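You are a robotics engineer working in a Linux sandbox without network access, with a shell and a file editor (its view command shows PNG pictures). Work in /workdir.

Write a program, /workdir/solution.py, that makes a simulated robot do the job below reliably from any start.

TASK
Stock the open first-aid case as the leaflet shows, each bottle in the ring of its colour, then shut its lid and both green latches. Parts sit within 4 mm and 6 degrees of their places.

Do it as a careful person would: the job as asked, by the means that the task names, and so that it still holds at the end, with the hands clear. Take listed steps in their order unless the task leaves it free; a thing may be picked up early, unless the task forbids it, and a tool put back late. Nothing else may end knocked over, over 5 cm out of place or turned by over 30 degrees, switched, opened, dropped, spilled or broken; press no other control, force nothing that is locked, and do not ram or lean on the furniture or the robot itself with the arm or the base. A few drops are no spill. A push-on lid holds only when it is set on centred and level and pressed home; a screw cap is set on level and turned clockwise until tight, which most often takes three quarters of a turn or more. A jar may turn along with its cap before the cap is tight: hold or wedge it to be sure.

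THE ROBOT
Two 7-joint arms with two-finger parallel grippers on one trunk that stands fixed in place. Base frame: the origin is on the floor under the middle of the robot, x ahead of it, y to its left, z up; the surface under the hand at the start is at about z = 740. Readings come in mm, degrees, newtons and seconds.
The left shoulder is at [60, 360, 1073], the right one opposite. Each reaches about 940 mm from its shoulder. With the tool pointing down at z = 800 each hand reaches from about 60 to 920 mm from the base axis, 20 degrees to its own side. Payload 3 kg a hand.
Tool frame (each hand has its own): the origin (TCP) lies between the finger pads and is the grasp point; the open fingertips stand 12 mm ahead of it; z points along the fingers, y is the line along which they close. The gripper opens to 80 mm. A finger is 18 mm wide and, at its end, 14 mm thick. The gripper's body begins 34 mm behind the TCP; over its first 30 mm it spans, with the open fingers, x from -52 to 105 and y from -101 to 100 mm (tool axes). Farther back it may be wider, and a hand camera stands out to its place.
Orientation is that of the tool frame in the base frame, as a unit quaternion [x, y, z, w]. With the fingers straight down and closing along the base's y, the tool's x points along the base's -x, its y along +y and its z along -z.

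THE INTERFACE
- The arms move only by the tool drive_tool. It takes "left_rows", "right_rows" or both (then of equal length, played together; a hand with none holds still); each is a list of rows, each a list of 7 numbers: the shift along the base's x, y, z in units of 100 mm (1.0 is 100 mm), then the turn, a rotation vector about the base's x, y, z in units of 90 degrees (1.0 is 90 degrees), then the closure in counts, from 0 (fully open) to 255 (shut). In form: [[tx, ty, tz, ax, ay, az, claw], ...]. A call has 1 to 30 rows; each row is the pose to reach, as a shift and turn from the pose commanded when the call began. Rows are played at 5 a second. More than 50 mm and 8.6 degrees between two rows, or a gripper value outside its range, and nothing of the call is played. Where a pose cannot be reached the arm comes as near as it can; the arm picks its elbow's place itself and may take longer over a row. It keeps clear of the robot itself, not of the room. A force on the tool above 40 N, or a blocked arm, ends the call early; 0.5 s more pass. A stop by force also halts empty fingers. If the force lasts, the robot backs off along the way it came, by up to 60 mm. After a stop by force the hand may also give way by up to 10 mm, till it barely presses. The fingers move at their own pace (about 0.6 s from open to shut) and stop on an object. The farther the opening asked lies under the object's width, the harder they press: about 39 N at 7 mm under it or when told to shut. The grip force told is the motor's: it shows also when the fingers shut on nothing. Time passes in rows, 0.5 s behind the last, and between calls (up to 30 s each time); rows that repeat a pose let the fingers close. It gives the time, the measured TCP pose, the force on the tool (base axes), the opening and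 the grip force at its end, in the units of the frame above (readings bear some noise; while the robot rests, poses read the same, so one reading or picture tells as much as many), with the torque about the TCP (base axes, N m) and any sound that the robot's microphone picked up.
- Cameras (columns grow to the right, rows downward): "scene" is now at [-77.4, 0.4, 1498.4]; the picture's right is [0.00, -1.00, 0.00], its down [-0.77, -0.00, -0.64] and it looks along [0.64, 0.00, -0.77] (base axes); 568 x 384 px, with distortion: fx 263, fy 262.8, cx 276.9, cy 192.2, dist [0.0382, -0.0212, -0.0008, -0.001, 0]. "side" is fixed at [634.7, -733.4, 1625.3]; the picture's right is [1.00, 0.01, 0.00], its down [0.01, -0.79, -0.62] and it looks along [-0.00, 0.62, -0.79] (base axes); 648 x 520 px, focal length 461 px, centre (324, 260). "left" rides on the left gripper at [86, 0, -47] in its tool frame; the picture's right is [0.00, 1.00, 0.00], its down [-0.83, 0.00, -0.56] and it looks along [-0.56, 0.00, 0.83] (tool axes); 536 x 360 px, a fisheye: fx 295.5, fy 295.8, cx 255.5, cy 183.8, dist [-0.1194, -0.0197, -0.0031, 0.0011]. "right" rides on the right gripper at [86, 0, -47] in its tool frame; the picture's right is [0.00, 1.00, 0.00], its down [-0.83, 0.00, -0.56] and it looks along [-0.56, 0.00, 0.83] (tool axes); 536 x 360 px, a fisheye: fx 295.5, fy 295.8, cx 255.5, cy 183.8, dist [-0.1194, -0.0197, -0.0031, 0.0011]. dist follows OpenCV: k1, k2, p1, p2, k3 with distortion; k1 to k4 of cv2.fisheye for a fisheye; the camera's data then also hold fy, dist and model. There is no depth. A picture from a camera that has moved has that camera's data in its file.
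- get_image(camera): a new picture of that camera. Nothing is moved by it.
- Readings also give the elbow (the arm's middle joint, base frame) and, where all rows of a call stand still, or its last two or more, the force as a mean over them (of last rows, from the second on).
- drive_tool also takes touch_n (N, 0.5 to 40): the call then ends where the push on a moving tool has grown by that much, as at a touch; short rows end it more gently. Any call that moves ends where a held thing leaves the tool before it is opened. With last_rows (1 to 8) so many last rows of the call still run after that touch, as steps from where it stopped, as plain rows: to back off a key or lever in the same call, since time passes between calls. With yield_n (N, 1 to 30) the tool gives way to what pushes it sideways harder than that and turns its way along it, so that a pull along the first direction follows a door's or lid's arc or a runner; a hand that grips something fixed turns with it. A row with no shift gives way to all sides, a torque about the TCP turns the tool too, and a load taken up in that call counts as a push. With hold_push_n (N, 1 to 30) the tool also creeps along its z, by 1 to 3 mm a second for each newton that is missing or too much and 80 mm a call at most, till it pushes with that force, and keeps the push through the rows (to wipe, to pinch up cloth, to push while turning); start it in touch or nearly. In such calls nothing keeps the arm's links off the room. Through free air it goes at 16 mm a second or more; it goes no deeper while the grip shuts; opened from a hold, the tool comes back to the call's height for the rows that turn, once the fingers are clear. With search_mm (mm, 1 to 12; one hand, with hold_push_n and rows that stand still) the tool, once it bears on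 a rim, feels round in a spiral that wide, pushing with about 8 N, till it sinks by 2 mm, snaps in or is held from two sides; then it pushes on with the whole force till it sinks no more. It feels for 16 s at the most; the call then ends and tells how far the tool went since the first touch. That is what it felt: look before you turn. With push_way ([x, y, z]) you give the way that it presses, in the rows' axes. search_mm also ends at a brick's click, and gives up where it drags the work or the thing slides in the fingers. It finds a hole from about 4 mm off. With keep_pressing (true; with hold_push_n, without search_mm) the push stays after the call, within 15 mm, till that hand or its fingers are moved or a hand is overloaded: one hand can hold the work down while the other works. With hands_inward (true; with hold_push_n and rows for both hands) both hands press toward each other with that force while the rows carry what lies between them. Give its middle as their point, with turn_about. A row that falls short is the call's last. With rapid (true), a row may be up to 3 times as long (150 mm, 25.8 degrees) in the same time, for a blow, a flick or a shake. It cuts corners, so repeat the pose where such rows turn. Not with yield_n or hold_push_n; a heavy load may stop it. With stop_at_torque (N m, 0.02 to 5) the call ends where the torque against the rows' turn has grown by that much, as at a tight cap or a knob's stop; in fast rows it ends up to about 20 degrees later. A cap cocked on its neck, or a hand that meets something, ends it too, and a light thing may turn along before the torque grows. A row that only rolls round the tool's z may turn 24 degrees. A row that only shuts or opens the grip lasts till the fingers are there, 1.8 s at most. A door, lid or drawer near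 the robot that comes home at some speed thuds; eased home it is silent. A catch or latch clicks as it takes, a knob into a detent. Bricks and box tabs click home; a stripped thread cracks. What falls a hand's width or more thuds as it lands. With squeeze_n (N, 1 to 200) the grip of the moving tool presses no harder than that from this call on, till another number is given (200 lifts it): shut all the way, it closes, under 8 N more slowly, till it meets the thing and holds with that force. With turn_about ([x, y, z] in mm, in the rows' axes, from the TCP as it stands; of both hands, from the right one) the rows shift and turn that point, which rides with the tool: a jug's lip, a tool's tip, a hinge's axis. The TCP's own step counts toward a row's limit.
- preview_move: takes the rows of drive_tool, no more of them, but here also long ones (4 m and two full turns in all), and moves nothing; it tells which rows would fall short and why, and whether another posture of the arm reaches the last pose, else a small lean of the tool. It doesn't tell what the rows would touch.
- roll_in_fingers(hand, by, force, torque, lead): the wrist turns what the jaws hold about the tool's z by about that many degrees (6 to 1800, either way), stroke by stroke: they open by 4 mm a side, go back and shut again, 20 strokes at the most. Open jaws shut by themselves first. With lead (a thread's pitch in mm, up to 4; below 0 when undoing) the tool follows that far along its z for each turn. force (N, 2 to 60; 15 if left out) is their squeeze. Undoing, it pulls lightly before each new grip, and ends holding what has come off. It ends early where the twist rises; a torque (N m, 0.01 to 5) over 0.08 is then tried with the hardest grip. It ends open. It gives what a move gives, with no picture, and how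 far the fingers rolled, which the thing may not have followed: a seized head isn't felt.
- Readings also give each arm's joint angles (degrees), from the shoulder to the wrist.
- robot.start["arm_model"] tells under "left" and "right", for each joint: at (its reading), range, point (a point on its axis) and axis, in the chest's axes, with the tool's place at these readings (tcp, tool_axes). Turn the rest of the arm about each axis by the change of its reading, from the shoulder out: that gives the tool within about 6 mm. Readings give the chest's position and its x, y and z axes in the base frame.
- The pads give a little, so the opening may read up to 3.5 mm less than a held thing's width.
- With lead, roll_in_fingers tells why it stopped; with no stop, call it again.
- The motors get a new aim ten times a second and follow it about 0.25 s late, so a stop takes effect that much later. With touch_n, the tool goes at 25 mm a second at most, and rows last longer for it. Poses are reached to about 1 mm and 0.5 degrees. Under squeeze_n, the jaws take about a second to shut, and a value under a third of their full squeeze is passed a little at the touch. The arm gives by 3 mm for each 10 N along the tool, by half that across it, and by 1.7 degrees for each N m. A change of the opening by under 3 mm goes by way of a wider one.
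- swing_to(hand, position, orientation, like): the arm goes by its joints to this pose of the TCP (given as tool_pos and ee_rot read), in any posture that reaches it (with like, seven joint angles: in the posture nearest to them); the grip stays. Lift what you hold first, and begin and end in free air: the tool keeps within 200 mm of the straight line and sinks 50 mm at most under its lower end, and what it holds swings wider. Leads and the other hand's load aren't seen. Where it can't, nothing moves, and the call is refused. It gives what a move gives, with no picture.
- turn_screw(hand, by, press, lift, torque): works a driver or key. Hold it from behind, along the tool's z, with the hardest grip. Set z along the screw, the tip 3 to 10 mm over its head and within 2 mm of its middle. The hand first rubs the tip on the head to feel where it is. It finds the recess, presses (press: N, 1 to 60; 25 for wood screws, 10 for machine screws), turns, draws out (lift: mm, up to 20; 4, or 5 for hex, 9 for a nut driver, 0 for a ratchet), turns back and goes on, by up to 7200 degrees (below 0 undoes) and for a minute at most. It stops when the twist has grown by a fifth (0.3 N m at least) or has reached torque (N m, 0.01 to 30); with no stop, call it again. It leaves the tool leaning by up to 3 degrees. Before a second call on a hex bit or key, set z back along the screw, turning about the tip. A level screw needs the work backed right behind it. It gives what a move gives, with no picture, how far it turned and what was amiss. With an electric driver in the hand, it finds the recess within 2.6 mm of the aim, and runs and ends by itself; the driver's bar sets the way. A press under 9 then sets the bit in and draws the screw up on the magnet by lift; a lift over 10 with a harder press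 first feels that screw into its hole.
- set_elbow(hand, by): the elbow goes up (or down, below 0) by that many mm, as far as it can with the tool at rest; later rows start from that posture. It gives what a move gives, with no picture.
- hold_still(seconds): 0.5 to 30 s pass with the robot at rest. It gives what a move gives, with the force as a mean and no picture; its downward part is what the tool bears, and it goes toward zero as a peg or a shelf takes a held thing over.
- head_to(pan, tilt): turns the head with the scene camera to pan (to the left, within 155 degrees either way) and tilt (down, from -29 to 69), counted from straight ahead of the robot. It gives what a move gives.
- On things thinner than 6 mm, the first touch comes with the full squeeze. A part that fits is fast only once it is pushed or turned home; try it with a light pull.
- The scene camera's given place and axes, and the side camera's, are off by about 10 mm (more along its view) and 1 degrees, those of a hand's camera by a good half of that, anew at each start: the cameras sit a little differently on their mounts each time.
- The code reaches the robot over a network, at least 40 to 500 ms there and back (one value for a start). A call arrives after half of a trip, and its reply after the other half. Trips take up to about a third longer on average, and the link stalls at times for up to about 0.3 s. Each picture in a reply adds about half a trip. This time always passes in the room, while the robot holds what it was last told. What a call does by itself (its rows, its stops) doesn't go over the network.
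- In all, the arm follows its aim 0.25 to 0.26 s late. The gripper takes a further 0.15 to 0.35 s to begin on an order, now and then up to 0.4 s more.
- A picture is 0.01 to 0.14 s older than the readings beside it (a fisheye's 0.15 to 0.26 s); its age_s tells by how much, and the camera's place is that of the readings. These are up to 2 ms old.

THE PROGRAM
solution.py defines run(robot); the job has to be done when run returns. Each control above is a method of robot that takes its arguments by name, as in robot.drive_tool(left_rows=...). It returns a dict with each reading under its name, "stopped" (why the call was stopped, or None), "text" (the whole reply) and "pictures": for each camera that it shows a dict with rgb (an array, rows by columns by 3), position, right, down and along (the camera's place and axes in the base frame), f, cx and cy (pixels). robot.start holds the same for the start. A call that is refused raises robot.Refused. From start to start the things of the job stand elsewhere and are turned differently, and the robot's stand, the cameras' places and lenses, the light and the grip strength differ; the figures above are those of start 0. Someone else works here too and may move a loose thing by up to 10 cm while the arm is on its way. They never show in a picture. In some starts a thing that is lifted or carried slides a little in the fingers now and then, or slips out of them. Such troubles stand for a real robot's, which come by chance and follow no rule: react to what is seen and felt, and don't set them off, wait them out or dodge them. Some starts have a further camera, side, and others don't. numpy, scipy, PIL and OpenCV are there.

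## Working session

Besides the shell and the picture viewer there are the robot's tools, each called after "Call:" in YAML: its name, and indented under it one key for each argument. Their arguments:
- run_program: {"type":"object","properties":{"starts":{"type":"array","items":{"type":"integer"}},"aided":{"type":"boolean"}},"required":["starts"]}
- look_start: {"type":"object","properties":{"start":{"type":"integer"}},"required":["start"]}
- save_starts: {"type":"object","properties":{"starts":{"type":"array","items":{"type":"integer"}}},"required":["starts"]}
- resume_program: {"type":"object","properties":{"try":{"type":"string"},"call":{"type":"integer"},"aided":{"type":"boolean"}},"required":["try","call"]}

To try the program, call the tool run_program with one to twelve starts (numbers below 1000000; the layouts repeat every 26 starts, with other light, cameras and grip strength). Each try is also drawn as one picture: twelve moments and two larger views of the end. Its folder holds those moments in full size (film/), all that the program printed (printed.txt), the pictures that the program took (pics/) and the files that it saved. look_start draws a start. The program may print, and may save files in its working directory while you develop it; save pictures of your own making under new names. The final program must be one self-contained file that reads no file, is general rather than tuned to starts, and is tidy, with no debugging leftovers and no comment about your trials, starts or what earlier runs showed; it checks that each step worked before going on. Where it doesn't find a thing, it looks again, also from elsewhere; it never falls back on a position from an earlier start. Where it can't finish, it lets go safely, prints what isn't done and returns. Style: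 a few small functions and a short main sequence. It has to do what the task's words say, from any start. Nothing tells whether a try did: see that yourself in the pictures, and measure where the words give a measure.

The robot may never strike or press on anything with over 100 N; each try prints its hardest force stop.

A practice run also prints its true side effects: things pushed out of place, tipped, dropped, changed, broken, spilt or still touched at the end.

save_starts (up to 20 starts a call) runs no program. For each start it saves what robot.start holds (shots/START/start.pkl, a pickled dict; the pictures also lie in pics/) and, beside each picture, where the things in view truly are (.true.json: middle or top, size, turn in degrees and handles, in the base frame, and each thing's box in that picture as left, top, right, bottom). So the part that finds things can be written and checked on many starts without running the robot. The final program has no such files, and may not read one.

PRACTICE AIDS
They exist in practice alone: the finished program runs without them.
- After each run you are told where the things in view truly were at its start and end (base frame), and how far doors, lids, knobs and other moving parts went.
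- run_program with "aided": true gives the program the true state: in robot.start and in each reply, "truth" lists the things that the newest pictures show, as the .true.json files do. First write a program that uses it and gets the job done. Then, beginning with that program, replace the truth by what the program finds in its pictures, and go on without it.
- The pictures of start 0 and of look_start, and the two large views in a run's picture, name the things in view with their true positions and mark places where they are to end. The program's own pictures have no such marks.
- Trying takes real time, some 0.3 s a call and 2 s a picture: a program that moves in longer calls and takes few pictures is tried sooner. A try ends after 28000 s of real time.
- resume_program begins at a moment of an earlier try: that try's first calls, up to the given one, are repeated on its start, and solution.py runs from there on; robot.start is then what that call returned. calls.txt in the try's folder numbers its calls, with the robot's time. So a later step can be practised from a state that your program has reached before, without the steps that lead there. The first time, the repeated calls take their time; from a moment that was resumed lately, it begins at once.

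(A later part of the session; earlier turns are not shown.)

Call:
run_program:
  starts: [171,146,148,149,151,152,153,154,155,156,157,158]

```text
start 171: the program ran to its end; ended at 1874 s after 1010 calls; force stops 0; side effects: none; picture: runs/043_start171/film.png
truly, at the start (base frame, mm): first-aid case middle [668.0, 53.0, 780.0], turned 175.0 degrees; low divider middle [664.0, 259.0, 767.0], turned -72.0 degrees; tall divider middle [711.0, 274.0, 780.0], turned -72.0 degrees; chest syrup carton middle [370.0, 497.0, 760.0], turned -65.0 degrees; blue wipes pack middle [711.0, 426.0, 754.0], turned 71.0 degrees; spirit bottle middle [458.0, -466.0, 798.0], turned 106.0 degrees; lotion bottle middle [441.0, -315.0, 789.0], turned 174.0 degrees; saline bottle middle [632.0, -248.0, 788.0], turned -172.0 degrees; iodine bottle middle [685.0, -407.0, 784.0], turned -37.0 degrees; bottle carrier middle [761.0, -172.0, 784.0], turned -157.0 degrees; sleeved gauze bandage middle [407.0, -190.0, 754.0], turned -177.0 degrees; sleeved gauze bandage middle [533.0, -127.0, 754.0], turned -158.0 degrees; pink strapping roll middle [435.0, 41.0, 752.0], turned -173.0 degrees; pink strapping roll middle [575.0, -335.0, 752.0], turned 177.0 degrees; blue strapping roll middle [312.0, -286.0, 752.0], turned 33.0 degrees; blue strapping roll middle [524.0, -399.0, 752.0], turned -23.0 degrees
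truly, at the end (base frame, mm): first-aid case middle [666.0, 51.0, 780.0], turned 175.0 degrees; low divider middle [717.0, 48.0, 765.0], turned -95.0 degrees; tall divider middle [632.0, 57.0, 778.0], turned -95.0 degrees; chest syrup carton middle [760.0, 45.0, 764.0], turned -5.0 degrees; blue wipes pack middle [676.0, 52.0, 758.0], turned -1.0 degrees; spirit bottle middle [597.0, 7.0, 806.0], turned 177.0 degrees; lotion bottle middle [564.0, 112.0, 797.0], turned 169.0 degrees; saline bottle middle [552.0, 37.0, 796.0], turned -72.0 degrees; iodine bottle middle [609.0, 84.0, 792.0], turned 18.0 degrees; bottle carrier middle [580.0, 60.0, 788.0], turned 175.0 degrees; sleeved gauze bandage middle [775.0, 44.0, 806.0], turned 175.0 degrees; sleeved gauze bandage middle [735.0, 47.0, 806.0], turned 175.0 degrees; pink strapping roll middle [671.0, 104.0, 829.0], turned -148.0 degrees; pink strapping roll middle [671.0, 105.0, 804.0], turned 66.0 degrees; blue strapping roll middle [663.0, 5.0, 829.0], turned 161.0 degrees; blue strapping roll middle [663.0, 4.0, 804.0], turned 32.0 degrees
1167s #208 ! the gauze bandage is not where it was
The case is stocked and latched.
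END 1873 real 2726 cpu 247 open: []

start 146: the program ran to its end; ended at 1797 s after 1055 calls; force stops 0; side effects: none; picture: runs/043_start146/film.png
truly, at the start (base frame, mm): first-aid case middle [604.0, -36.0, 780.0], turned -90.0 degrees; low divider middle [738.0, 128.0, 767.0], turned -104.0 degrees; tall divider middle [787.0, 116.0, 780.0], turned -104.0 degrees; chest syrup carton middle [531.0, 394.0, 760.0], turned -87.0 degrees; blue wipes pack middle [650.0, 290.0, 754.0], turned 58.0 degrees; spirit bottle middle [737.0, -355.0, 798.0], turned 79.0 degrees; lotion bottle middle [378.0, -241.0, 789.0], turned 8.0 degrees; saline bottle middle [753.0, -236.0, 788.0], turned -111.0 degrees; iodine bottle middle [493.0, -474.0, 784.0], turned -138.0 degrees; bottle carrier middle [926.0, -136.0, 784.0], turned -138.0 degrees; sleeved gauze bandage middle [532.0, -301.0, 754.0], turned -179.0 degrees; sleeved gauze bandage middle [634.0, -342.0, 754.0], turned 145.0 degrees; pink strapping roll middle [694.0, -548.0, 752.0], turned 69.0 degrees; pink strapping roll middle [894.0, -397.0, 752.0], turned 32.0 degrees; blue strapping roll middle [568.0, -471.0, 752.0], turned -175.0 degrees; blue strapping roll middle [827.0, -392.0, 752.0], turned -131.0 degrees
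truly, at the end (base frame, mm): first-aid case middle [564.0, -37.0, 780.0], turned -50.0 degrees; low divider middle [528.0, 1.0, 765.0], turned 40.0 degrees; tall divider middle [583.0, -65.0, 778.0], turned 40.0 degrees; chest syrup carton middle [502.0, 34.0, 764.0], turned -50.0 degrees; blue wipes pack middle [556.0, -32.0, 758.0], turned 130.0 degrees; spirit bottle middle [641.0, -54.0, 806.0], turned -16.0 degrees; lotion bottle middle [592.0, -152.0, 797.0], turned -42.0 degrees; saline bottle middle [654.0, -106.0, 796.0], turned -71.0 degrees; iodine bottle middle [580.0, -99.0, 792.0], turned -98.0 degrees; bottle carrier middle [617.0, -103.0, 788.0], turned -50.0 degrees; sleeved gauze bandage middle [492.0, 45.0, 806.0], turned 130.0 degrees; sleeved gauze bandage middle [518.0, 14.0, 806.0], turned 130.0 degrees; pink strapping roll middle [523.0, -70.0, 829.0], turned 139.0 degrees; pink strapping roll middle [523.0, -71.0, 804.0], turned 20.0 degrees; blue strapping roll middle [600.0, -7.0, 804.0], turned -165.0 degrees; blue strapping roll middle [600.0, -6.0, 829.0], turned 149.0 degrees
1318s #269 ! the pink roll is not where it was
The case is stocked and latched.
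END 1796 real 2590 cpu 200 open: []

start 148: the program ran to its end; ended at 1945 s after 1063 calls; force stops 0; side effects: none; picture: runs/043_start148/film.png
truly, at the start (base frame, mm): first-aid case middle [658.0, 59.0, 780.0], turned 8.0 degrees; low divider middle [790.0, 262.0, 767.0], turned -72.0 degrees; tall divider middle [837.0, 278.0, 780.0], turned -72.0 degrees; chest syrup carton middle [769.0, 549.0, 760.0], turned -78.0 degrees; blue wipes pack middle [563.0, 480.0, 754.0], turned -4.0 degrees; spirit bottle middle [784.0, -327.0, 798.0], turned 116.0 degrees; lotion bottle middle [607.0, -396.0, 789.0], turned -99.0 degrees; saline bottle middle [740.0, -92.0, 788.0], turned 136.0 degrees; iodine bottle middle [900.0, 29.0, 784.0], turned -60.0 degrees; bottle carrier middle [902.0, -185.0, 784.0], turned -161.0 degrees; sleeved gauze bandage middle [604.0, -189.0, 754.0], turned 173.0 degrees; sleeved gauze bandage middle [691.0, -242.0, 754.0], turned -171.0 degrees; pink strapping roll middle [804.0, -417.0, 752.0], turned 82.0 degrees; pink strapping roll middle [923.0, -373.0, 752.0], turned 96.0 degrees; blue strapping roll middle [776.0, -243.0, 752.0], turned -19.0 degrees; blue strapping roll middle [508.0, -238.0, 752.0], turned -73.0 degrees
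truly, at the end (base frame, mm): first-aid case middle [497.0, -64.0, 780.0], turned 47.0 degrees; low divider middle [464.0, -103.0, 765.0], turned 137.0 degrees; tall divider middle [522.0, -40.0, 778.0], turned 137.0 degrees; chest syrup carton middle [434.0, -135.0, 764.0], turned 47.0 degrees; blue wipes pack middle [492.0, -73.0, 758.0], turned 47.0 degrees; spirit bottle middle [505.0, 14.0, 806.0], turned 153.0 degrees; lotion bottle middle [609.0, -23.0, 797.0], turned -39.0 degrees; saline bottle middle [557.0, 33.0, 796.0], turned 154.0 degrees; iodine bottle middle [558.0, -42.0, 792.0], turned 48.0 degrees; bottle carrier middle [557.0, -4.0, 788.0], turned 47.0 degrees; sleeved gauze bandage middle [451.0, -116.0, 806.0], turned -133.0 degrees; sleeved gauze bandage middle [425.0, -145.0, 806.0], turned 47.0 degrees; pink strapping roll middle [535.0, -99.0, 829.0], turned 160.0 degrees; pink strapping roll middle [536.0, -100.0, 804.0], turned -67.0 degrees; blue strapping roll middle [463.0, -32.0, 829.0], turned 58.0 degrees; blue strapping roll middle [463.0, -32.0, 804.0], turned -101.0 degrees
598s #72 ! a swing was stopped: stopped (right hand): the held thing left the tool; the commanded p
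866s #131 ! a move was stopped: stopped in row 1 (right hand): the held thing left the tool; the co
1264s #215 ! the gauze bandage is not where it was
The case is stocked and latched.
END 1945 real 2679 cpu 213 open: []

start 149: the program ran to its end; ended at 1732 s after 988 calls; force stops 0; side effects: none; picture: runs/043_start149/film.png
truly, at the start (base frame, mm): first-aid case middle [547.0, 24.0, 780.0], turned 17.0 degrees; low divider middle [727.0, 256.0, 767.0], turned -105.0 degrees; tall divider middle [775.0, 243.0, 780.0], turned -105.0 degrees; chest syrup carton middle [605.0, 451.0, 760.0], turned -66.0 degrees; blue wipes pack middle [779.0, 457.0, 754.0], turned 146.0 degrees; spirit bottle middle [897.0, -374.0, 798.0], turned -161.0 degrees; lotion bottle middle [718.0, -363.0, 789.0], turned -57.0 degrees; saline bottle middle [375.0, -185.0, 788.0], turned -177.0 degrees; iodine bottle middle [614.0, -491.0, 784.0], turned -162.0 degrees; bottle carrier middle [884.0, -169.0, 784.0], turned -101.0 degrees; sleeved gauze bandage middle [519.0, -277.0, 754.0], turned -173.0 degrees; sleeved gauze bandage middle [581.0, -276.0, 754.0], turned 171.0 degrees; pink strapping roll middle [356.0, -395.0, 752.0], turned 52.0 degrees; pink strapping roll middle [715.0, -477.0, 752.0], turned 158.0 degrees; blue strapping roll middle [697.0, -262.0, 752.0], turned 163.0 degrees; blue strapping roll middle [805.0, -332.0, 752.0], turned -94.0 degrees
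truly, at the end (base frame, mm): first-aid case middle [548.0, 21.0, 780.0], turned 17.0 degrees; low divider middle [499.0, 4.0, 765.0], turned 107.0 degrees; tall divider middle [581.0, 29.0, 778.0], turned 107.0 degrees; chest syrup carton middle [458.0, -9.0, 764.0], turned 17.0 degrees; blue wipes pack middle [540.0, 17.0, 758.0], turned 17.0 degrees; spirit bottle middle [596.0, 87.0, 806.0], turned -39.0 degrees; lotion bottle middle [667.0, 2.0, 797.0], turned -10.0 degrees; saline bottle middle [650.0, 76.0, 796.0], turned 80.0 degrees; iodine bottle middle [614.0, 11.0, 792.0], turned -25.0 degrees; bottle carrier middle [631.0, 44.0, 788.0], turned 17.0 degrees; sleeved gauze bandage middle [445.0, -14.0, 806.0], turned -162.0 degrees; sleeved gauze bandage middle [483.0, -1.0, 806.0], turned 17.0 degrees; pink strapping roll middle [563.0, -29.0, 804.0], turned -36.0 degrees; pink strapping roll middle [563.0, -29.0, 829.0], turned 164.0 degrees; blue strapping roll middle [533.0, 67.0, 829.0], turned 168.0 degrees; blue strapping roll middle [532.0, 66.0, 804.0], turned -35.0 degrees
853s #164 ! a move was stopped: stopped in row 9 (left hand): the held thing left the tool; the com
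1309s #263 ! a move was stopped: stopped in row 5 (right hand): the held thing left the tool; the c
The case is stocked and latched.
END 1732 real 2533 cpu 204 open: []

start 151: the program ran to its end; ended at 2184 s after 999 calls; force stops 0; side effects: none; picture: runs/043_start151/film.png
truly, at the start (base frame, mm): first-aid case middle [588.0, -68.0, 780.0], turned -97.0 degrees; low divider middle [733.0, 267.0, 767.0], turned -77.0 degrees; tall divider middle [782.0, 279.0, 780.0], turned -77.0 degrees; chest syrup carton middle [628.0, 440.0, 760.0], turned 140.0 degrees; blue wipes pack middle [788.0, 436.0, 754.0], turned -46.0 degrees; spirit bottle middle [386.0, -144.0, 798.0], turned 51.0 degrees; lotion bottle middle [695.0, -494.0, 789.0], turned 81.0 degrees; saline bottle middle [891.0, -449.0, 788.0], turned 8.0 degrees; iodine bottle middle [706.0, -331.0, 784.0], turned 116.0 degrees; bottle carrier middle [870.0, -9.0, 784.0], turned 91.0 degrees; sleeved gauze bandage middle [452.0, -295.0, 754.0], turned -144.0 degrees; sleeved gauze bandage middle [576.0, -306.0, 754.0], turned 173.0 degrees; pink strapping roll middle [619.0, -444.0, 752.0], turned 67.0 degrees; pink strapping roll middle [473.0, -478.0, 752.0], turned -123.0 degrees; blue strapping roll middle [617.0, -518.0, 752.0], turned 153.0 degrees; blue strapping roll middle [813.0, -382.0, 752.0], turned 97.0 degrees
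truly, at the end (base frame, mm): first-aid case middle [587.0, -67.0, 780.0], turned -156.0 degrees; low divider middle [633.0, -44.0, 765.0], turned -65.0 degrees; tall divider middle [554.0, -79.0, 778.0], turned 114.0 degrees; chest syrup carton middle [672.0, -26.0, 764.0], turned 24.0 degrees; blue wipes pack middle [594.0, -62.0, 758.0], turned -155.0 degrees; spirit bottle middle [549.0, -139.0, 806.0], turned 150.0 degrees; lotion bottle middle [468.0, -63.0, 797.0], turned 91.0 degrees; saline bottle middle [495.0, -135.0, 796.0], turned -132.0 degrees; iodine bottle middle [521.0, -66.0, 792.0], turned -174.0 degrees; bottle carrier middle [508.0, -101.0, 788.0], turned -156.0 degrees; sleeved gauze bandage middle [649.0, -36.0, 806.0], turned -155.0 degrees; sleeved gauze bandage middle [686.0, -20.0, 806.0], turned 25.0 degrees; pink strapping roll middle [566.0, -20.0, 829.0], turned -174.0 degrees; pink strapping roll middle [565.0, -20.0, 804.0], turned -83.0 degrees; blue strapping roll middle [607.0, -110.0, 804.0], turned -170.0 degrees; blue strapping roll middle [607.0, -110.0, 829.0], turned 122.0 degrees
1824s #292 ! a move was stopped: stopped in row 7 (right hand): the held thing left the tool; the c
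The case is stocked and latched.
END 2184 real 2805 cpu 205 open: []

start 152: the program ran to its end; ended at 1618 s after 931 calls; force stops 0; side effects: none; picture: runs/043_start152/film.png
truly, at the start (base frame, mm): first-aid case middle [549.0, -69.0, 780.0], turned 97.0 degrees; low divider middle [716.0, 178.0, 767.0], turned -80.0 degrees; tall divider middle [765.0, 187.0, 780.0], turned -80.0 degrees; chest syrup carton middle [496.0, 391.0, 760.0], turned -179.0 degrees; blue wipes pack middle [729.0, 348.0, 754.0], turned -87.0 degrees; spirit bottle middle [330.0, -438.0, 798.0], turned -122.0 degrees; lotion bottle middle [548.0, -411.0, 789.0], turned 15.0 degrees; saline bottle middle [627.0, -271.0, 788.0], turned 18.0 degrees; iodine bottle middle [959.0, -400.0, 784.0], turned -23.0 degrees; bottle carrier middle [742.0, -278.0, 784.0], turned -8.0 degrees; sleeved gauze bandage middle [480.0, -321.0, 754.0], turned 175.0 degrees; sleeved gauze bandage middle [573.0, -295.0, 754.0], turned 179.0 degrees; pink strapping roll middle [394.0, -339.0, 752.0], turned 28.0 degrees; pink strapping roll middle [797.0, -453.0, 752.0], turned 134.0 degrees; blue strapping roll middle [469.0, -426.0, 752.0], turned 15.0 degrees; blue strapping roll middle [660.0, -505.0, 752.0], turned 43.0 degrees
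truly, at the end (base frame, mm): first-aid case middle [551.0, -69.0, 780.0], turned 97.0 degrees; low divider middle [559.0, -121.0, 765.0], turned -173.0 degrees; tall divider middle [549.0, -36.0, 778.0], turned -173.0 degrees; chest syrup carton middle [564.0, -163.0, 764.0], turned 97.0 degrees; blue wipes pack middle [554.0, -79.0, 758.0], turned 97.0 degrees; spirit bottle middle [496.0, -11.0, 806.0], turned -101.0 degrees; lotion bottle middle [592.0, 44.0, 797.0], turned 82.0 degrees; saline bottle middle [516.0, 39.0, 796.0], turned 40.0 degrees; iodine bottle middle [573.0, -7.0, 792.0], turned 134.0 degrees; bottle carrier middle [544.0, 16.0, 788.0], turned 97.0 degrees; sleeved gauze bandage middle [564.0, -178.0, 806.0], turned -84.0 degrees; sleeved gauze bandage middle [560.0, -138.0, 806.0], turned -83.0 degrees; pink strapping roll middle [603.0, -64.0, 804.0], turned 125.0 degrees; pink strapping roll middle [602.0, -64.0, 829.0], turned 156.0 degrees; blue strapping roll middle [503.0, -75.0, 829.0], turned 7.0 degrees; blue strapping roll middle [504.0, -75.0, 804.0], turned 34.0 degrees
The case is stocked and latched.
END 1618 real 2422 cpu 178 open: []

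start 153: the program ran to its end; ended at 2138 s after 1223 calls; force stops 0; side effects: none; picture: runs/043_start153/film.png
truly, at the start (base frame, mm): first-aid case middle [687.0, 62.0, 780.0], turned 0.0 degrees; low divider middle [785.0, 352.0, 767.0], turned -74.0 degrees; tall divider middle [833.0, 366.0, 780.0], turned -74.0 degrees; chest syrup carton middle [645.0, 489.0, 760.0], turned 29.0 degrees; blue wipes pack middle [793.0, 545.0, 754.0], turned -64.0 degrees; spirit bottle middle [714.0, -272.0, 798.0], turned -16.0 degrees; lotion bottle middle [848.0, -424.0, 789.0], turned -33.0 degrees; saline bottle middle [422.0, -323.0, 788.0], turned -15.0 degrees; iodine bottle middle [758.0, -339.0, 784.0], turned 119.0 degrees; bottle carrier middle [867.0, -196.0, 784.0], turned -33.0 degrees; sleeved gauze bandage middle [570.0, -215.0, 754.0], turned -178.0 degrees; sleeved gauze bandage middle [664.0, -129.0, 754.0], turned -168.0 degrees; pink strapping roll middle [440.0, -189.0, 752.0], turned 97.0 degrees; pink strapping roll middle [670.0, -349.0, 752.0], turned 8.0 degrees; blue strapping roll middle [753.0, -437.0, 752.0], turned 161.0 degrees; blue strapping roll middle [837.0, -336.0, 752.0], turned -12.0 degrees
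truly, at the end (base frame, mm): first-aid case middle [687.0, 60.0, 780.0], turned 0.0 degrees; low divider middle [635.0, 57.0, 765.0], turned -90.0 degrees; tall divider middle [721.0, 58.0, 778.0], turned -90.0 degrees; chest syrup carton middle [592.0, 58.0, 764.0], turned 0.0 degrees; blue wipes pack middle [680.0, 59.0, 758.0], turned -180.0 degrees; spirit bottle middle [752.0, 111.0, 806.0], turned 29.0 degrees; lotion bottle middle [794.0, 9.0, 797.0], turned 27.0 degrees; saline bottle middle [800.0, 85.0, 796.0], turned -164.0 degrees; iodine bottle middle [747.0, 34.0, 792.0], turned -147.0 degrees; bottle carrier middle [773.0, 59.0, 788.0], turned 0.0 degrees; sleeved gauze bandage middle [578.0, 58.0, 806.0], turned 0.0 degrees; sleeved gauze bandage middle [618.0, 59.0, 806.0], turned 0.0 degrees; pink strapping roll middle [687.0, 9.0, 804.0], turned 128.0 degrees; pink strapping roll middle [688.0, 9.0, 829.0], turned -6.0 degrees; blue strapping roll middle [687.0, 110.0, 829.0], turned -169.0 degrees; blue strapping roll middle [686.0, 109.0, 804.0], turned 33.0 degrees
420s #59 ! a move was stopped: stopped in row 7 (left hand): the held thing left the tool; the comm
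543s #78 ! a move was stopped: stopped in row 1 (right hand): the held thing left the tool; the com
676s #98 ! a move was stopped: stopped in row 2 (right hand): the held thing left the tool; the com
1313s #226 ! the tray does not go in
1613s #293 ! the pink roll is not where it was
The case is stocked and latched.
END 2138 real 2901 cpu 242 open: []

start 154: the program ran to its end; ended at 1556 s after 905 calls; force stops 0; side effects: none; picture: runs/043_start154/film.png
truly, at the start (base frame, mm): first-aid case middle [638.0, 84.0, 780.0], turned 22.0 degrees; low divider middle [765.0, 315.0, 767.0], turned -90.0 degrees; tall divider middle [815.0, 315.0, 780.0], turned -90.0 degrees; chest syrup carton middle [605.0, 544.0, 760.0], turned -115.0 degrees; blue wipes pack middle [752.0, 477.0, 754.0], turned 161.0 degrees; spirit bottle middle [596.0, -354.0, 798.0], turned -170.0 degrees; lotion bottle middle [352.0, -265.0, 789.0], turned 137.0 degrees; saline bottle middle [895.0, 102.0, 788.0], turned 51.0 degrees; iodine bottle middle [788.0, -259.0, 784.0], turned 11.0 degrees; bottle carrier middle [878.0, -134.0, 784.0], turned -5.0 degrees; sleeved gauze bandage middle [452.0, -130.0, 754.0], turned -165.0 degrees; sleeved gauze bandage middle [613.0, -212.0, 754.0], turned 160.0 degrees; pink strapping roll middle [845.0, -346.0, 752.0], turned 67.0 degrees; pink strapping roll middle [627.0, -429.0, 752.0], turned 123.0 degrees; blue strapping roll middle [697.0, -161.0, 752.0], turned -123.0 degrees; blue strapping roll middle [503.0, -290.0, 752.0], turned 129.0 degrees
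truly, at the end (base frame, mm): first-aid case middle [596.0, 121.0, 780.0], turned 22.0 degrees; low divider middle [550.0, 98.0, 765.0], turned 112.0 degrees; tall divider middle [629.0, 131.0, 778.0], turned -68.0 degrees; chest syrup carton middle [510.0, 83.0, 764.0], turned -157.0 degrees; blue wipes pack middle [589.0, 115.0, 758.0], turned 23.0 degrees; spirit bottle middle [638.0, 191.0, 806.0], turned 168.0 degrees; lotion bottle middle [715.0, 111.0, 797.0], turned -21.0 degrees; saline bottle middle [691.0, 185.0, 796.0], turned 163.0 degrees; iodine bottle middle [661.0, 117.0, 792.0], turned 47.0 degrees; bottle carrier middle [676.0, 151.0, 788.0], turned 22.0 degrees; sleeved gauze bandage middle [534.0, 92.0, 806.0], turned -158.0 degrees; sleeved gauze bandage middle [496.0, 78.0, 806.0], turned 22.0 degrees; pink strapping roll middle [615.0, 72.0, 804.0], turned 89.0 degrees; pink strapping roll middle [615.0, 73.0, 829.0], turned 175.0 degrees; blue strapping roll middle [578.0, 165.0, 829.0], turned -71.0 degrees; blue strapping roll middle [578.0, 164.0, 804.0], turned -178.0 degrees
The case is stocked and latched.
END 1556 real 2346 cpu 177 open: []

start 155: the program ran to its end; ended at 2212 s after 1077 calls; force stops 0; side effects: pc cup purple was pushed out of place; picture: runs/043_start155/film.png
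truly, at the start (base frame, mm): first-aid case middle [632.0, -63.0, 780.0], turned -179.0 degrees; low divider middle [729.0, 186.0, 767.0], turned -91.0 degrees; tall divider middle [779.0, 184.0, 780.0], turned -91.0 degrees; chest syrup carton middle [481.0, 358.0, 760.0], turned -87.0 degrees; blue wipes pack middle [697.0, 422.0, 754.0], turned 24.0 degrees; spirit bottle middle [767.0, -419.0, 798.0], turned 78.0 degrees; lotion bottle middle [846.0, -470.0, 789.0], turned 56.0 degrees; saline bottle middle [657.0, -463.0, 788.0], turned 113.0 degrees; iodine bottle middle [592.0, -479.0, 784.0], turned -51.0 degrees; bottle carrier middle [880.0, -176.0, 784.0], turned 3.0 degrees; sleeved gauze bandage middle [497.0, -320.0, 754.0], turned 168.0 degrees; sleeved gauze bandage middle [569.0, -314.0, 754.0], turned -173.0 degrees; pink strapping roll middle [364.0, -193.0, 752.0], turned 172.0 degrees; pink strapping roll middle [345.0, -322.0, 752.0], turned -26.0 degrees; blue strapping roll middle [676.0, -296.0, 752.0], turned 59.0 degrees; blue strapping roll middle [323.0, -435.0, 752.0], turned 164.0 degrees
truly, at the end (base frame, mm): first-aid case middle [608.0, 26.0, 780.0], turned -176.0 degrees; tall divider middle [574.0, 26.0, 778.0], turned -86.0 degrees; blue wipes pack middle [617.0, 28.0, 758.0], turned -175.0 degrees; spirit bottle middle [547.0, -29.0, 806.0], turned -67.0 degrees; lotion bottle middle [498.0, 70.0, 797.0], turned 105.0 degrees; saline bottle middle [498.0, -7.0, 796.0], turned 13.0 degrees; iodine bottle middle [548.0, 49.0, 792.0], turned -31.0 degrees; bottle carrier middle [522.0, 22.0, 788.0], turned -176.0 degrees; sleeved gauze bandage middle [677.0, 34.0, 806.0], turned 5.0 degrees; sleeved gauze bandage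 middle [717.0, 35.0, 806.0], turned -176.0 degrees; pink strapping roll middle [604.0, 79.0, 804.0], turned -50.0 degrees; pink strapping roll middle [605.0, 79.0, 829.0], turned 83.0 degrees; blue strapping roll middle [612.0, -22.0, 829.0], turned 168.0 degrees; blue strapping roll middle [613.0, -21.0, 804.0], turned -102.0 degrees; elastic bandage middle [609.0, 29.0, 817.0], turned 109.0 degrees; dressings tray middle [662.0, 33.0, 821.0], turned -176.0 degrees
1077s #183 ! the fingers did not get to the gauze bandage
1191s #193 ! a move was stopped: stopped in row 7 (right hand): the force on the tool changed by as
1401s #229 ! the pink roll is not where it was
1986s #345 ! a move was stopped: stopped in row 12 (left hand): the force on the tool changed by as
2010s #347 ! a move was stopped: stopped in row 12 (right hand): the force on the tool changed by a
The case is stocked and latched.
END 2212 real 2977 cpu 282 open: []

start 156: the program ran to its end; ended at 1754 s after 1001 calls; force stops 0; side effects: none; picture: runs/043_start156/film.png
truly, at the start (base frame, mm): first-aid case middle [509.0, 0.0, 780.0], turned 138.0 degrees; low divider middle [721.0, 187.0, 767.0], turned -92.0 degrees; tall divider middle [771.0, 186.0, 780.0], turned -92.0 degrees; chest syrup carton middle [387.0, 412.0, 760.0], turned 52.0 degrees; blue wipes pack middle [632.0, 489.0, 754.0], turned -157.0 degrees; spirit bottle middle [651.0, -289.0, 798.0], turned 60.0 degrees; lotion bottle middle [634.0, -381.0, 789.0], turned -168.0 degrees; saline bottle middle [688.0, -203.0, 788.0], turned 80.0 degrees; iodine bottle middle [900.0, -403.0, 784.0], turned -116.0 degrees; bottle carrier middle [791.0, -221.0, 784.0], turned 178.0 degrees; sleeved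 gauze bandage middle [490.0, -244.0, 754.0], turned -157.0 degrees; sleeved gauze bandage middle [568.0, -275.0, 754.0], turned 176.0 degrees; pink strapping roll middle [794.0, -404.0, 752.0], turned -74.0 degrees; pink strapping roll middle [724.0, -452.0, 752.0], turned -52.0 degrees; blue strapping roll middle [430.0, -505.0, 752.0], turned 118.0 degrees; blue strapping roll middle [340.0, -251.0, 752.0], turned 149.0 degrees
truly, at the end (base frame, mm): first-aid case middle [510.0, 0.0, 780.0], turned 137.0 degrees; tall divider middle [487.0, 25.0, 778.0], turned -133.0 degrees; chest syrup carton middle [581.0, -63.0, 764.0], turned 137.0 degrees; blue wipes pack middle [518.0, -5.0, 758.0], turned 137.0 degrees; spirit bottle middle [429.0, 6.0, 806.0], turned 122.0 degrees; lotion bottle middle [468.0, 110.0, 797.0], turned -151.0 degrees; saline bottle middle [412.0, 59.0, 796.0], turned -158.0 degrees; iodine bottle middle [486.0, 59.0, 792.0], turned 36.0 degrees; bottle carrier middle [449.0, 59.0, 788.0], turned 136.0 degrees; sleeved gauze bandage middle [562.0, -46.0, 806.0], turned 137.0 degrees; sleeved gauze bandage middle [591.0, -73.0, 806.0], turned 137.0 degrees; pink strapping roll middle [546.0, 38.0, 804.0], turned -86.0 degrees; pink strapping roll middle [545.0, 38.0, 829.0], turned -19.0 degrees; blue strapping roll middle [478.0, -35.0, 829.0], turned 150.0 degrees; blue strapping roll middle [478.0, -35.0, 804.0], turned -104.0 degrees; elastic bandage middle [512.0, 1.0, 817.0], turned 134.0 degrees
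852s #173 ! the tray is not where it was
1131s #219 ! the grip on the gauze bandage no longer suits
The case is stocked and latched.
END 1754 real 2599 cpu 213 open: []

start 157: the program ran to its end; ended at 1671 s after 986 calls; force stops 0; side effects: none; picture: runs/043_start157/film.png
truly, at the start (base frame, mm): first-aid case middle [397.0, -54.0, 780.0], turned 39.0 degrees; low divider middle [725.0, 216.0, 767.0], turned -113.0 degrees; tall divider middle [771.0, 196.0, 780.0], turned -113.0 degrees; chest syrup carton middle [566.0, 400.0, 760.0], turned -48.0 degrees; blue wipes pack middle [757.0, 421.0, 754.0], turned -155.0 degrees; spirit bottle middle [589.0, -485.0, 798.0], turned -5.0 degrees; lotion bottle middle [808.0, -380.0, 789.0], turned -135.0 degrees; saline bottle middle [653.0, -472.0, 788.0], turned -24.0 degrees; iodine bottle middle [951.0, -351.0, 784.0], turned -142.0 degrees; bottle carrier middle [861.0, -40.0, 784.0], turned -25.0 degrees; sleeved gauze bandage middle [505.0, -306.0, 754.0], turned 167.0 degrees; sleeved gauze bandage middle [595.0, -326.0, 754.0], turned 176.0 degrees; pink strapping roll middle [658.0, -361.0, 752.0], turned -124.0 degrees; pink strapping roll middle [505.0, -413.0, 752.0], turned 23.0 degrees; blue strapping roll middle [361.0, -264.0, 752.0], turned 59.0 degrees; blue strapping roll middle [341.0, -395.0, 752.0], turned 1.0 degrees
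truly, at the end (base frame, mm): first-aid case middle [399.0, -57.0, 780.0], turned 40.0 degrees; low divider middle [360.0, -92.0, 765.0], turned 130.0 degrees; tall divider middle [427.0, -38.0, 778.0], turned -50.0 degrees; chest syrup carton middle [327.0, -119.0, 764.0], turned -140.0 degrees; blue wipes pack middle [394.0, -64.0, 758.0], turned -140.0 degrees; spirit bottle middle [419.0, 22.0, 806.0], turned 64.0 degrees; lotion bottle middle [517.0, -29.0, 797.0], turned -50.0 degrees; saline bottle middle [472.0, 34.0, 796.0], turned -44.0 degrees; iodine bottle middle [464.0, -40.0, 792.0], turned 78.0 degrees; bottle carrier middle [468.0, -3.0, 788.0], turned 39.0 degrees; sleeved gauze bandage middle [316.0, -129.0, 806.0], turned 39.0 degrees; sleeved gauze bandage middle [348.0, -103.0, 806.0], turned -140.0 degrees; pink strapping roll middle [432.0, -97.0, 829.0], turned -54.0 degrees; pink strapping roll middle [432.0, -98.0, 804.0], turned 92.0 degrees; blue strapping roll middle [368.0, -21.0, 829.0], turned 98.0 degrees; blue strapping roll middle [369.0, -20.0, 804.0], turned -49.0 degrees
The case is stocked and latched.
END 1671 real 2535 cpu 223 open: []

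start 158: the program ran to its end; ended at 1810 s after 1052 calls; force stops 0; side effects: none; picture: runs/043_start158/film.png
truly, at the start (base frame, mm): first-aid case middle [527.0, 71.0, 780.0], turned 172.0 degrees; low divider middle [811.0, 394.0, 767.0], turned -97.0 degrees; tall divider middle [861.0, 388.0, 780.0], turned -97.0 degrees; chest syrup carton middle [669.0, 571.0, 760.0], turned -127.0 degrees; blue wipes pack middle [822.0, 568.0, 754.0], turned 148.0 degrees; spirit bottle middle [742.0, -251.0, 798.0], turned -44.0 degrees; lotion bottle middle [754.0, -162.0, 789.0], turned -12.0 degrees; saline bottle middle [704.0, -396.0, 788.0], turned 117.0 degrees; iodine bottle middle [895.0, -353.0, 784.0], turned -174.0 degrees; bottle carrier middle [885.0, 39.0, 784.0], turned 179.0 degrees; sleeved gauze bandage middle [620.0, -152.0, 754.0], turned 179.0 degrees; sleeved gauze bandage middle [671.0, -145.0, 754.0], turned 180.0 degrees; pink strapping roll middle [657.0, -266.0, 752.0], turned 90.0 degrees; pink strapping roll middle [662.0, -334.0, 752.0], turned 158.0 degrees; blue strapping roll middle [422.0, -263.0, 752.0], turned 46.0 degrees; blue strapping roll middle [777.0, 70.0, 752.0], turned 33.0 degrees
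truly, at the end (base frame, mm): first-aid case middle [526.0, 74.0, 780.0], turned 172.0 degrees; low divider middle [578.0, 68.0, 765.0], turned 82.0 degrees; tall divider middle [493.0, 82.0, 778.0], turned -98.0 degrees; chest syrup carton middle [619.0, 63.0, 764.0], turned 172.0 degrees; blue wipes pack middle [538.0, 75.0, 758.0], turned 172.0 degrees; spirit bottle middle [456.0, 35.0, 806.0], turned -97.0 degrees; lotion bottle middle [429.0, 142.0, 797.0], turned -36.0 degrees; saline bottle middle [412.0, 66.0, 796.0], turned -177.0 degrees; iodine bottle middle [473.0, 111.0, 792.0], turned -2.0 degrees; bottle carrier middle [443.0, 88.0, 788.0], turned 172.0 degrees; sleeved gauze bandage middle [634.0, 62.0, 806.0], turned -8.0 degrees; sleeved gauze bandage middle [594.0, 67.0, 806.0], turned 171.0 degrees; pink strapping roll middle [533.0, 127.0, 804.0], turned -158.0 degrees; pink strapping roll middle [533.0, 126.0, 829.0], turned -150.0 degrees; blue strapping roll middle [519.0, 27.0, 829.0], turned 67.0 degrees; blue strapping roll middle [518.0, 28.0, 804.0], turned 85.0 degrees
The case is stocked and latched.
END 1810 real 2679 cpu 192 open: []
```

```bash
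cd /workdir; cut -c1-170 runs/043_start155/log.txt | grep -n "" | sed -n '/#17[5-9] /,/#235 /p' | head -110; echo ....; cut -c1-190 runs/043_start155/log.txt | tail -42
```

```text
187:1050s #175 refused right [-66.9 33.0 45.3 131.0 -25.1 37.1 -82.6] [-99.9 27.9 67.7 170.1 -48.6 9.4 -62.6] it found no way there; nothing moved
188:1052s #176 refused right [-96.3 34.0 69.8 151.9 -34.6 30.3 -73.0] [-126.2 36.4 94.5 172.4 -45.6 24.3 -62.9] it found no way there; nothing moved
189:1054s #177 refused right [-110.7 33.4 86.7 152.9 -29.4 38.0 -74.7] [-126.2 36.4 94.5 172.4 -45.6 24.3 -62.9] it found no way there; nothing moved
190:1059s #178 refused right [-115.9 39.1 97.5 152.6 -34.7 44.9 -64.4] [-99.9 27.9 67.7 170.1 -48.6 9.4 -62.6] it found no way there; nothing moved
191:1067s #179 spot gauze bandage 0.53 [-0.2 0.3 0.0 0.0 -0.0 0.1]
192:1067s #180 watch pink roll 0.30
193:1075s #181 spot gauze bandage 0.51 [0.8 0.1 0.0 0.0 -0.0 -0.2]
194:1075s #182 watch pink roll 0.29
195:1077s stopped: stopped in row 3 (right hand): the arm was blocked (forearm on something outside); the commanded pose is now the measured one w=43.9 at [491.1, -359.9, 787
196:1077s #183 TROUBLE case the fingers did not get to the gauze bandage
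197:1121s #184 spot case 0.36 [3.8 8.7 -0.0 0.0 0.0 0.8]
198:1121s #185 seek gauze bandage False 0.84 [0.2 -0.6 -11.0] 0.00 False
199:1121s #186 plan gauze bandage right direct 30.51 [0.0 5.0 20.0]
200:1147s #187 spot gauze bandage 0.51 [0.8 0.2 0.0 -0.0 0.0 -1.1]
201:1153s #188 spot gauze bandage 0.51 [-1.1 -0.1 0.0 0.0 -0.0 0.9]
202:1160s #189 grip gauze bandage 27.10 [-0.5 0.4 0.1 0.1 -0.1 -0.2] 96
203:1186s #190 spot case 0.41 [12.1 1.7 0.0 0.0 -0.0 1.3]
204:1186s #191 spot tray 0.59 [-0.1 0.3 0.0 -0.0 -0.0 -0.0]
205:1186s #192 load gauze bandage 0.74 0.74 [-0.2 -0.0 0.1 0.0 -0.1 0.0]
206:1191s stopped: stopped in row 7 (right hand): the force on the tool changed by as much as was asked; the commanded pose now lies on the row's line, as far along as the to
207:1191s #193 TROUBLE case a move was stopped: stopped in row 7 (right hand): the force on the tool changed by as much as was asked; the commanded pose now lies on the row's
208:1212s #194 load gauze bandage 0.52 0.55 [-0.5 -0.1 0.2 0.2 -0.1 0.5]
209:1230s #195 spot case 0.61 [-0.2 -0.1 0.0 -0.0 -0.0 -0.0]
210:1230s #196 spot tray 0.58 [-0.0 -0.1 0.0 -0.0 0.0 -0.0]
211:1230s #197 load gauze bandage 0.74 0.74 [-0.2 0.0 0.2 0.0 -0.1 0.1]
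212:1236s #198 spot case 0.40 [0.2 -0.1 0.0 0.0 -0.0 -0.0]
213:1236s #199 spot tray 0.45 [0.1 0.1 0.0 -0.0 -0.0 0.1]
214:1236s #200 load gauze bandage 0.72 0.72 [0.1 0.0 0.1 0.0 -0.1 0.1]
215:1248s #201 spot case 0.42 [0.1 -0.2 0.0 0.0 -0.0 -0.1]
216:1248s #202 spot tray 0.50 [0.1 -0.0 0.0 0.0 -0.0 0.0]
217:1248s #203 load gauze bandage 0.70 0.70 [0.1 0.0 0.1 0.1 -0.1 0.2]
218:1248s #204 down gauze bandage 6 10.22 [0.0 0.0 0.0 0.0 0.0 0.0] 0.13 0.59
219:1257s #205 spot case 0.58 [-0.3 0.0 0.0 0.0 -0.0 0.2]
220:1257s #206 spot tray 0.55 [-0.1 -0.0 0.0 0.0 -0.0 -0.1]
221:1257s #207 insp gauze bandage 0.55 0.70 [0.3 -0.1 0.0 -0.0 0.0 0.4] [0.3 0.4] 0.75
222:1257s #208 plan gauze bandage right direct 33.22 [0.0 5.0 20.0]
223:1294s #209 spot gauze bandage 0.55 [1.3 -0.3 0.0 -0.0 -0.0 -0.3]
224:1302s #210 spot gauze bandage 0.42 [0.1 -0.0 0.0 -0.0 -0.0 -0.2]
225:1310s #211 grip gauze bandage 27.50 [-0.0 0.3 0.3 -0.0 -0.1 -0.0] 25
226:1343s #212 spot case 0.58 [-0.2 0.0 0.0 0.0 -0.0 -0.0]
227:1343s #213 spot tray 0.54 [-0.0 -0.1 0.0 0.0 0.0 -0.0]
228:1343s #214 load gauze bandage 0.49 0.49 [0.6 -0.1 0.8 -0.1 0.6 -0.2]
229:1343s #215 load gauze bandage 0.49 0.49 [0.6 -0.1 0.8 -0.1 0.6 -0.2]
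230:1351s #216 spot case 0.47 [-0.0 -0.0 0.0 0.0 -0.0 -0.1]
231:1351s #217 spot tray 0.50 [0.0 0.0 -0.0 0.0 -0.0 -0.0]
232:1351s #218 load gauze bandage 0.57 0.57 [-0.2 0.0 -0.4 0.1 -0.4 -0.0]
233:1362s #219 spot case 0.46 [0.0 -0.1 0.0 0.0 -0.0 -0.0]
234:1362s #220 spot tray 0.52 [0.1 0.0 -0.0 0.0 -0.0 0.0]
235:1362s #221 load gauze bandage 0.59 0.59 [-0.1 0.0 -0.1 0.0 -0.2 -0.0]
236:1362s #222 down gauze bandage 8 25.08 [0.0 0.0 0.0 0.0 0.0 0.0] -0.12 0.71
237:1371s #223 spot case 0.53 [-0.2 0.5 0.0 0.0 -0.0 -0.1]
238:1371s #224 spot tray 0.52 [-0.1 -0.1 -0.0 0.0 0.0 -0.0]
239:1371s #225 insp gauze bandage 0.58 0.73 [-2.0 2.0 -0.0 -0.0 0.0 0.2] [2.0 0.2] 0.75
240:1371s #226 plan pink roll right direct 17.29 [0.0 0.0 20.0]
241:1396s #227 spot pink roll 0.54 [1.8 0.6 0.0 0.0 -0.0 -0.0]
242:1401s #228 spot pink roll 0.01 [-0.0 -0.2 0.0 -0.0 0.0 -0.0]
243:1401s #229 TROUBLE case the pink roll is not where it was
244:1433s #230 spot case 0.65 [1.3 -0.2 0.0 -0.0 -0.0 0.2]
245:1433s #231 seek pink roll False 0.61 [-88.1 -29.9 -12.7] 0.00 False
246:1433s #232 plan blue roll right direct 24.45 [0.0 0.0 20.0]
247:1458s #233 refused right [74.0 -30.5 -55.7 143.0 -70.7 111.8 -73.3] [59.7 -11.6 -78.7 164.2 -102.9 119.7 -80.7] it found no way there; nothing moved
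248:1472s #234 spot blue roll 0.76 [1.9 0.3 0.0 -0.0 0.0 0.0]
249:1477s #235 spot blue roll 0.60 [0.4 0.2 0.0 -0.0 0.0 -0.0]
....
1880s #321 load blue roll 0.76 0.76 [-0.0 0.0 0.1 0.1 0.0 0.0]
1895s #322 spot case 0.45 [0.0 -0.0 0.0 -0.0 -0.0 -0.1]
1895s #323 spot tray 0.44 [-0.0 -0.1 0.0 -0.0 -0.0 -0.0]
1895s #324 load blue roll 0.71 0.71 [-0.4 0.0 0.3 0.0 -0.0 0.0]
1895s #325 down blue roll 20 -1 [0.0 0.0 0.0 0.0 0.0 0.0] 1.34 1.56
1905s #326 spot case 0.64 [0.0 0.0 0.0 -0.0 -0.0 0.1]
1905s #327 spot tray 0.59 [-0.0 0.1 0.0 0.0 0.0 0.0]
1905s #328 insp blue roll 0.65 0.80 [0.8 0.4 -0.0 0.0 -0.0 0.0] [0.9 0.0] 0.95
1936s #329 spot case 0.60 [-0.5 0.6 0.0 -0.0 0.0 0.0]
1936s #330 review tall divider 0.59 [4.8 0.1]
1936s #331 review bottle carrier 0.54 [0.9 0.6]
1936s #332 review iodine bottle 0.52 [0.7 0.0]
1936s #333 review saline bottle 0.64 [0.5 0.0]
1936s #334 review lotion bottle 0.66 [0.7 0.0]
1936s #335 review spirit bottle 0.59 [1.0 0.0]
1936s #336 review tray 0.52 [0.4 0.1]
1936s #337 review gauze bandage 0.56 [0.4 0.5]
1936s #338 review gauze bandage 0.54 [2.4 0.3]
1936s #339 review blue roll 0.54 [0.9 0.0]
1936s #340 review pink roll 0.53 [0.5 0.0]
1936s #341 review beige roll 0.48 [0.7 0.0]
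1960s #342 spot case 0.57 [-0.5 0.0 0.0 -0.0 0.0 -0.0]
1960s #343 lid case 1.32 106.00 [61.5 51.0]
1982s #344 spot case 0.24 [-16.0 -5.4 0.0 -0.0 0.0 -1.8]
1986s stopped: stopped in row 12 (left hand): the force on the tool changed by as much as was asked; the commanded pose now lies on the row's line, as far along as the tool got w=54.9 at [68
1986s #345 TROUBLE case a move was stopped: stopped in row 12 (left hand): the force on the tool changed by as much as was asked; the commanded pose now lies on the row's line, as far along 
2005s #346 spot case 0.25 [16.8 5.4 -0.0 -0.0 0.0 1.7]
2010s stopped: stopped in row 12 (right hand): the force on the tool changed by as much as was asked; the commanded pose now lies on the row's line, as far along as the tool got w=54.8 at [5
2010s #347 TROUBLE case a move was stopped: stopped in row 12 (right hand): the force on the tool changed by as much as was asked; the commanded pose now lies on the row's line, as far along
2036s #348 spot case 0.10 [10.0 -10.0 0.0 -0.0 0.0 -0.0]
2044s #349 pinch case left 3.22 44.70 0.95
2069s #350 home case [-80.0 -115.6 85.6] 44.80
2096s #351 spot case 0.36 [0.4 0.0 0.0 -0.0 0.0 0.0]
2096s #352 lid case 1.41 0.00 [69.0 54.0]
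2122s heard: click
2123s #353 latch case left 3.55 1 [0.2 -1.2 -0.1 -0.0 -0.0 -0.0]
2148s #354 spot case 0.37 [0.1 0.4 -0.0 -0.0 0.0 0.3]
2148s #355 lid case 1.38 0.00 [0.0 52.5]
2175s heard: click
2176s #356 latch case right 3.83 1 [0.1 -0.6 0.1 0.1 -0.1 -0.2]
2205s #357 spot case 0.35 [0.2 0.1 -0.0 -0.0 0.0 0.1]
2205s #358 lid case 1.27 0.00 [0.0 0.0]
```

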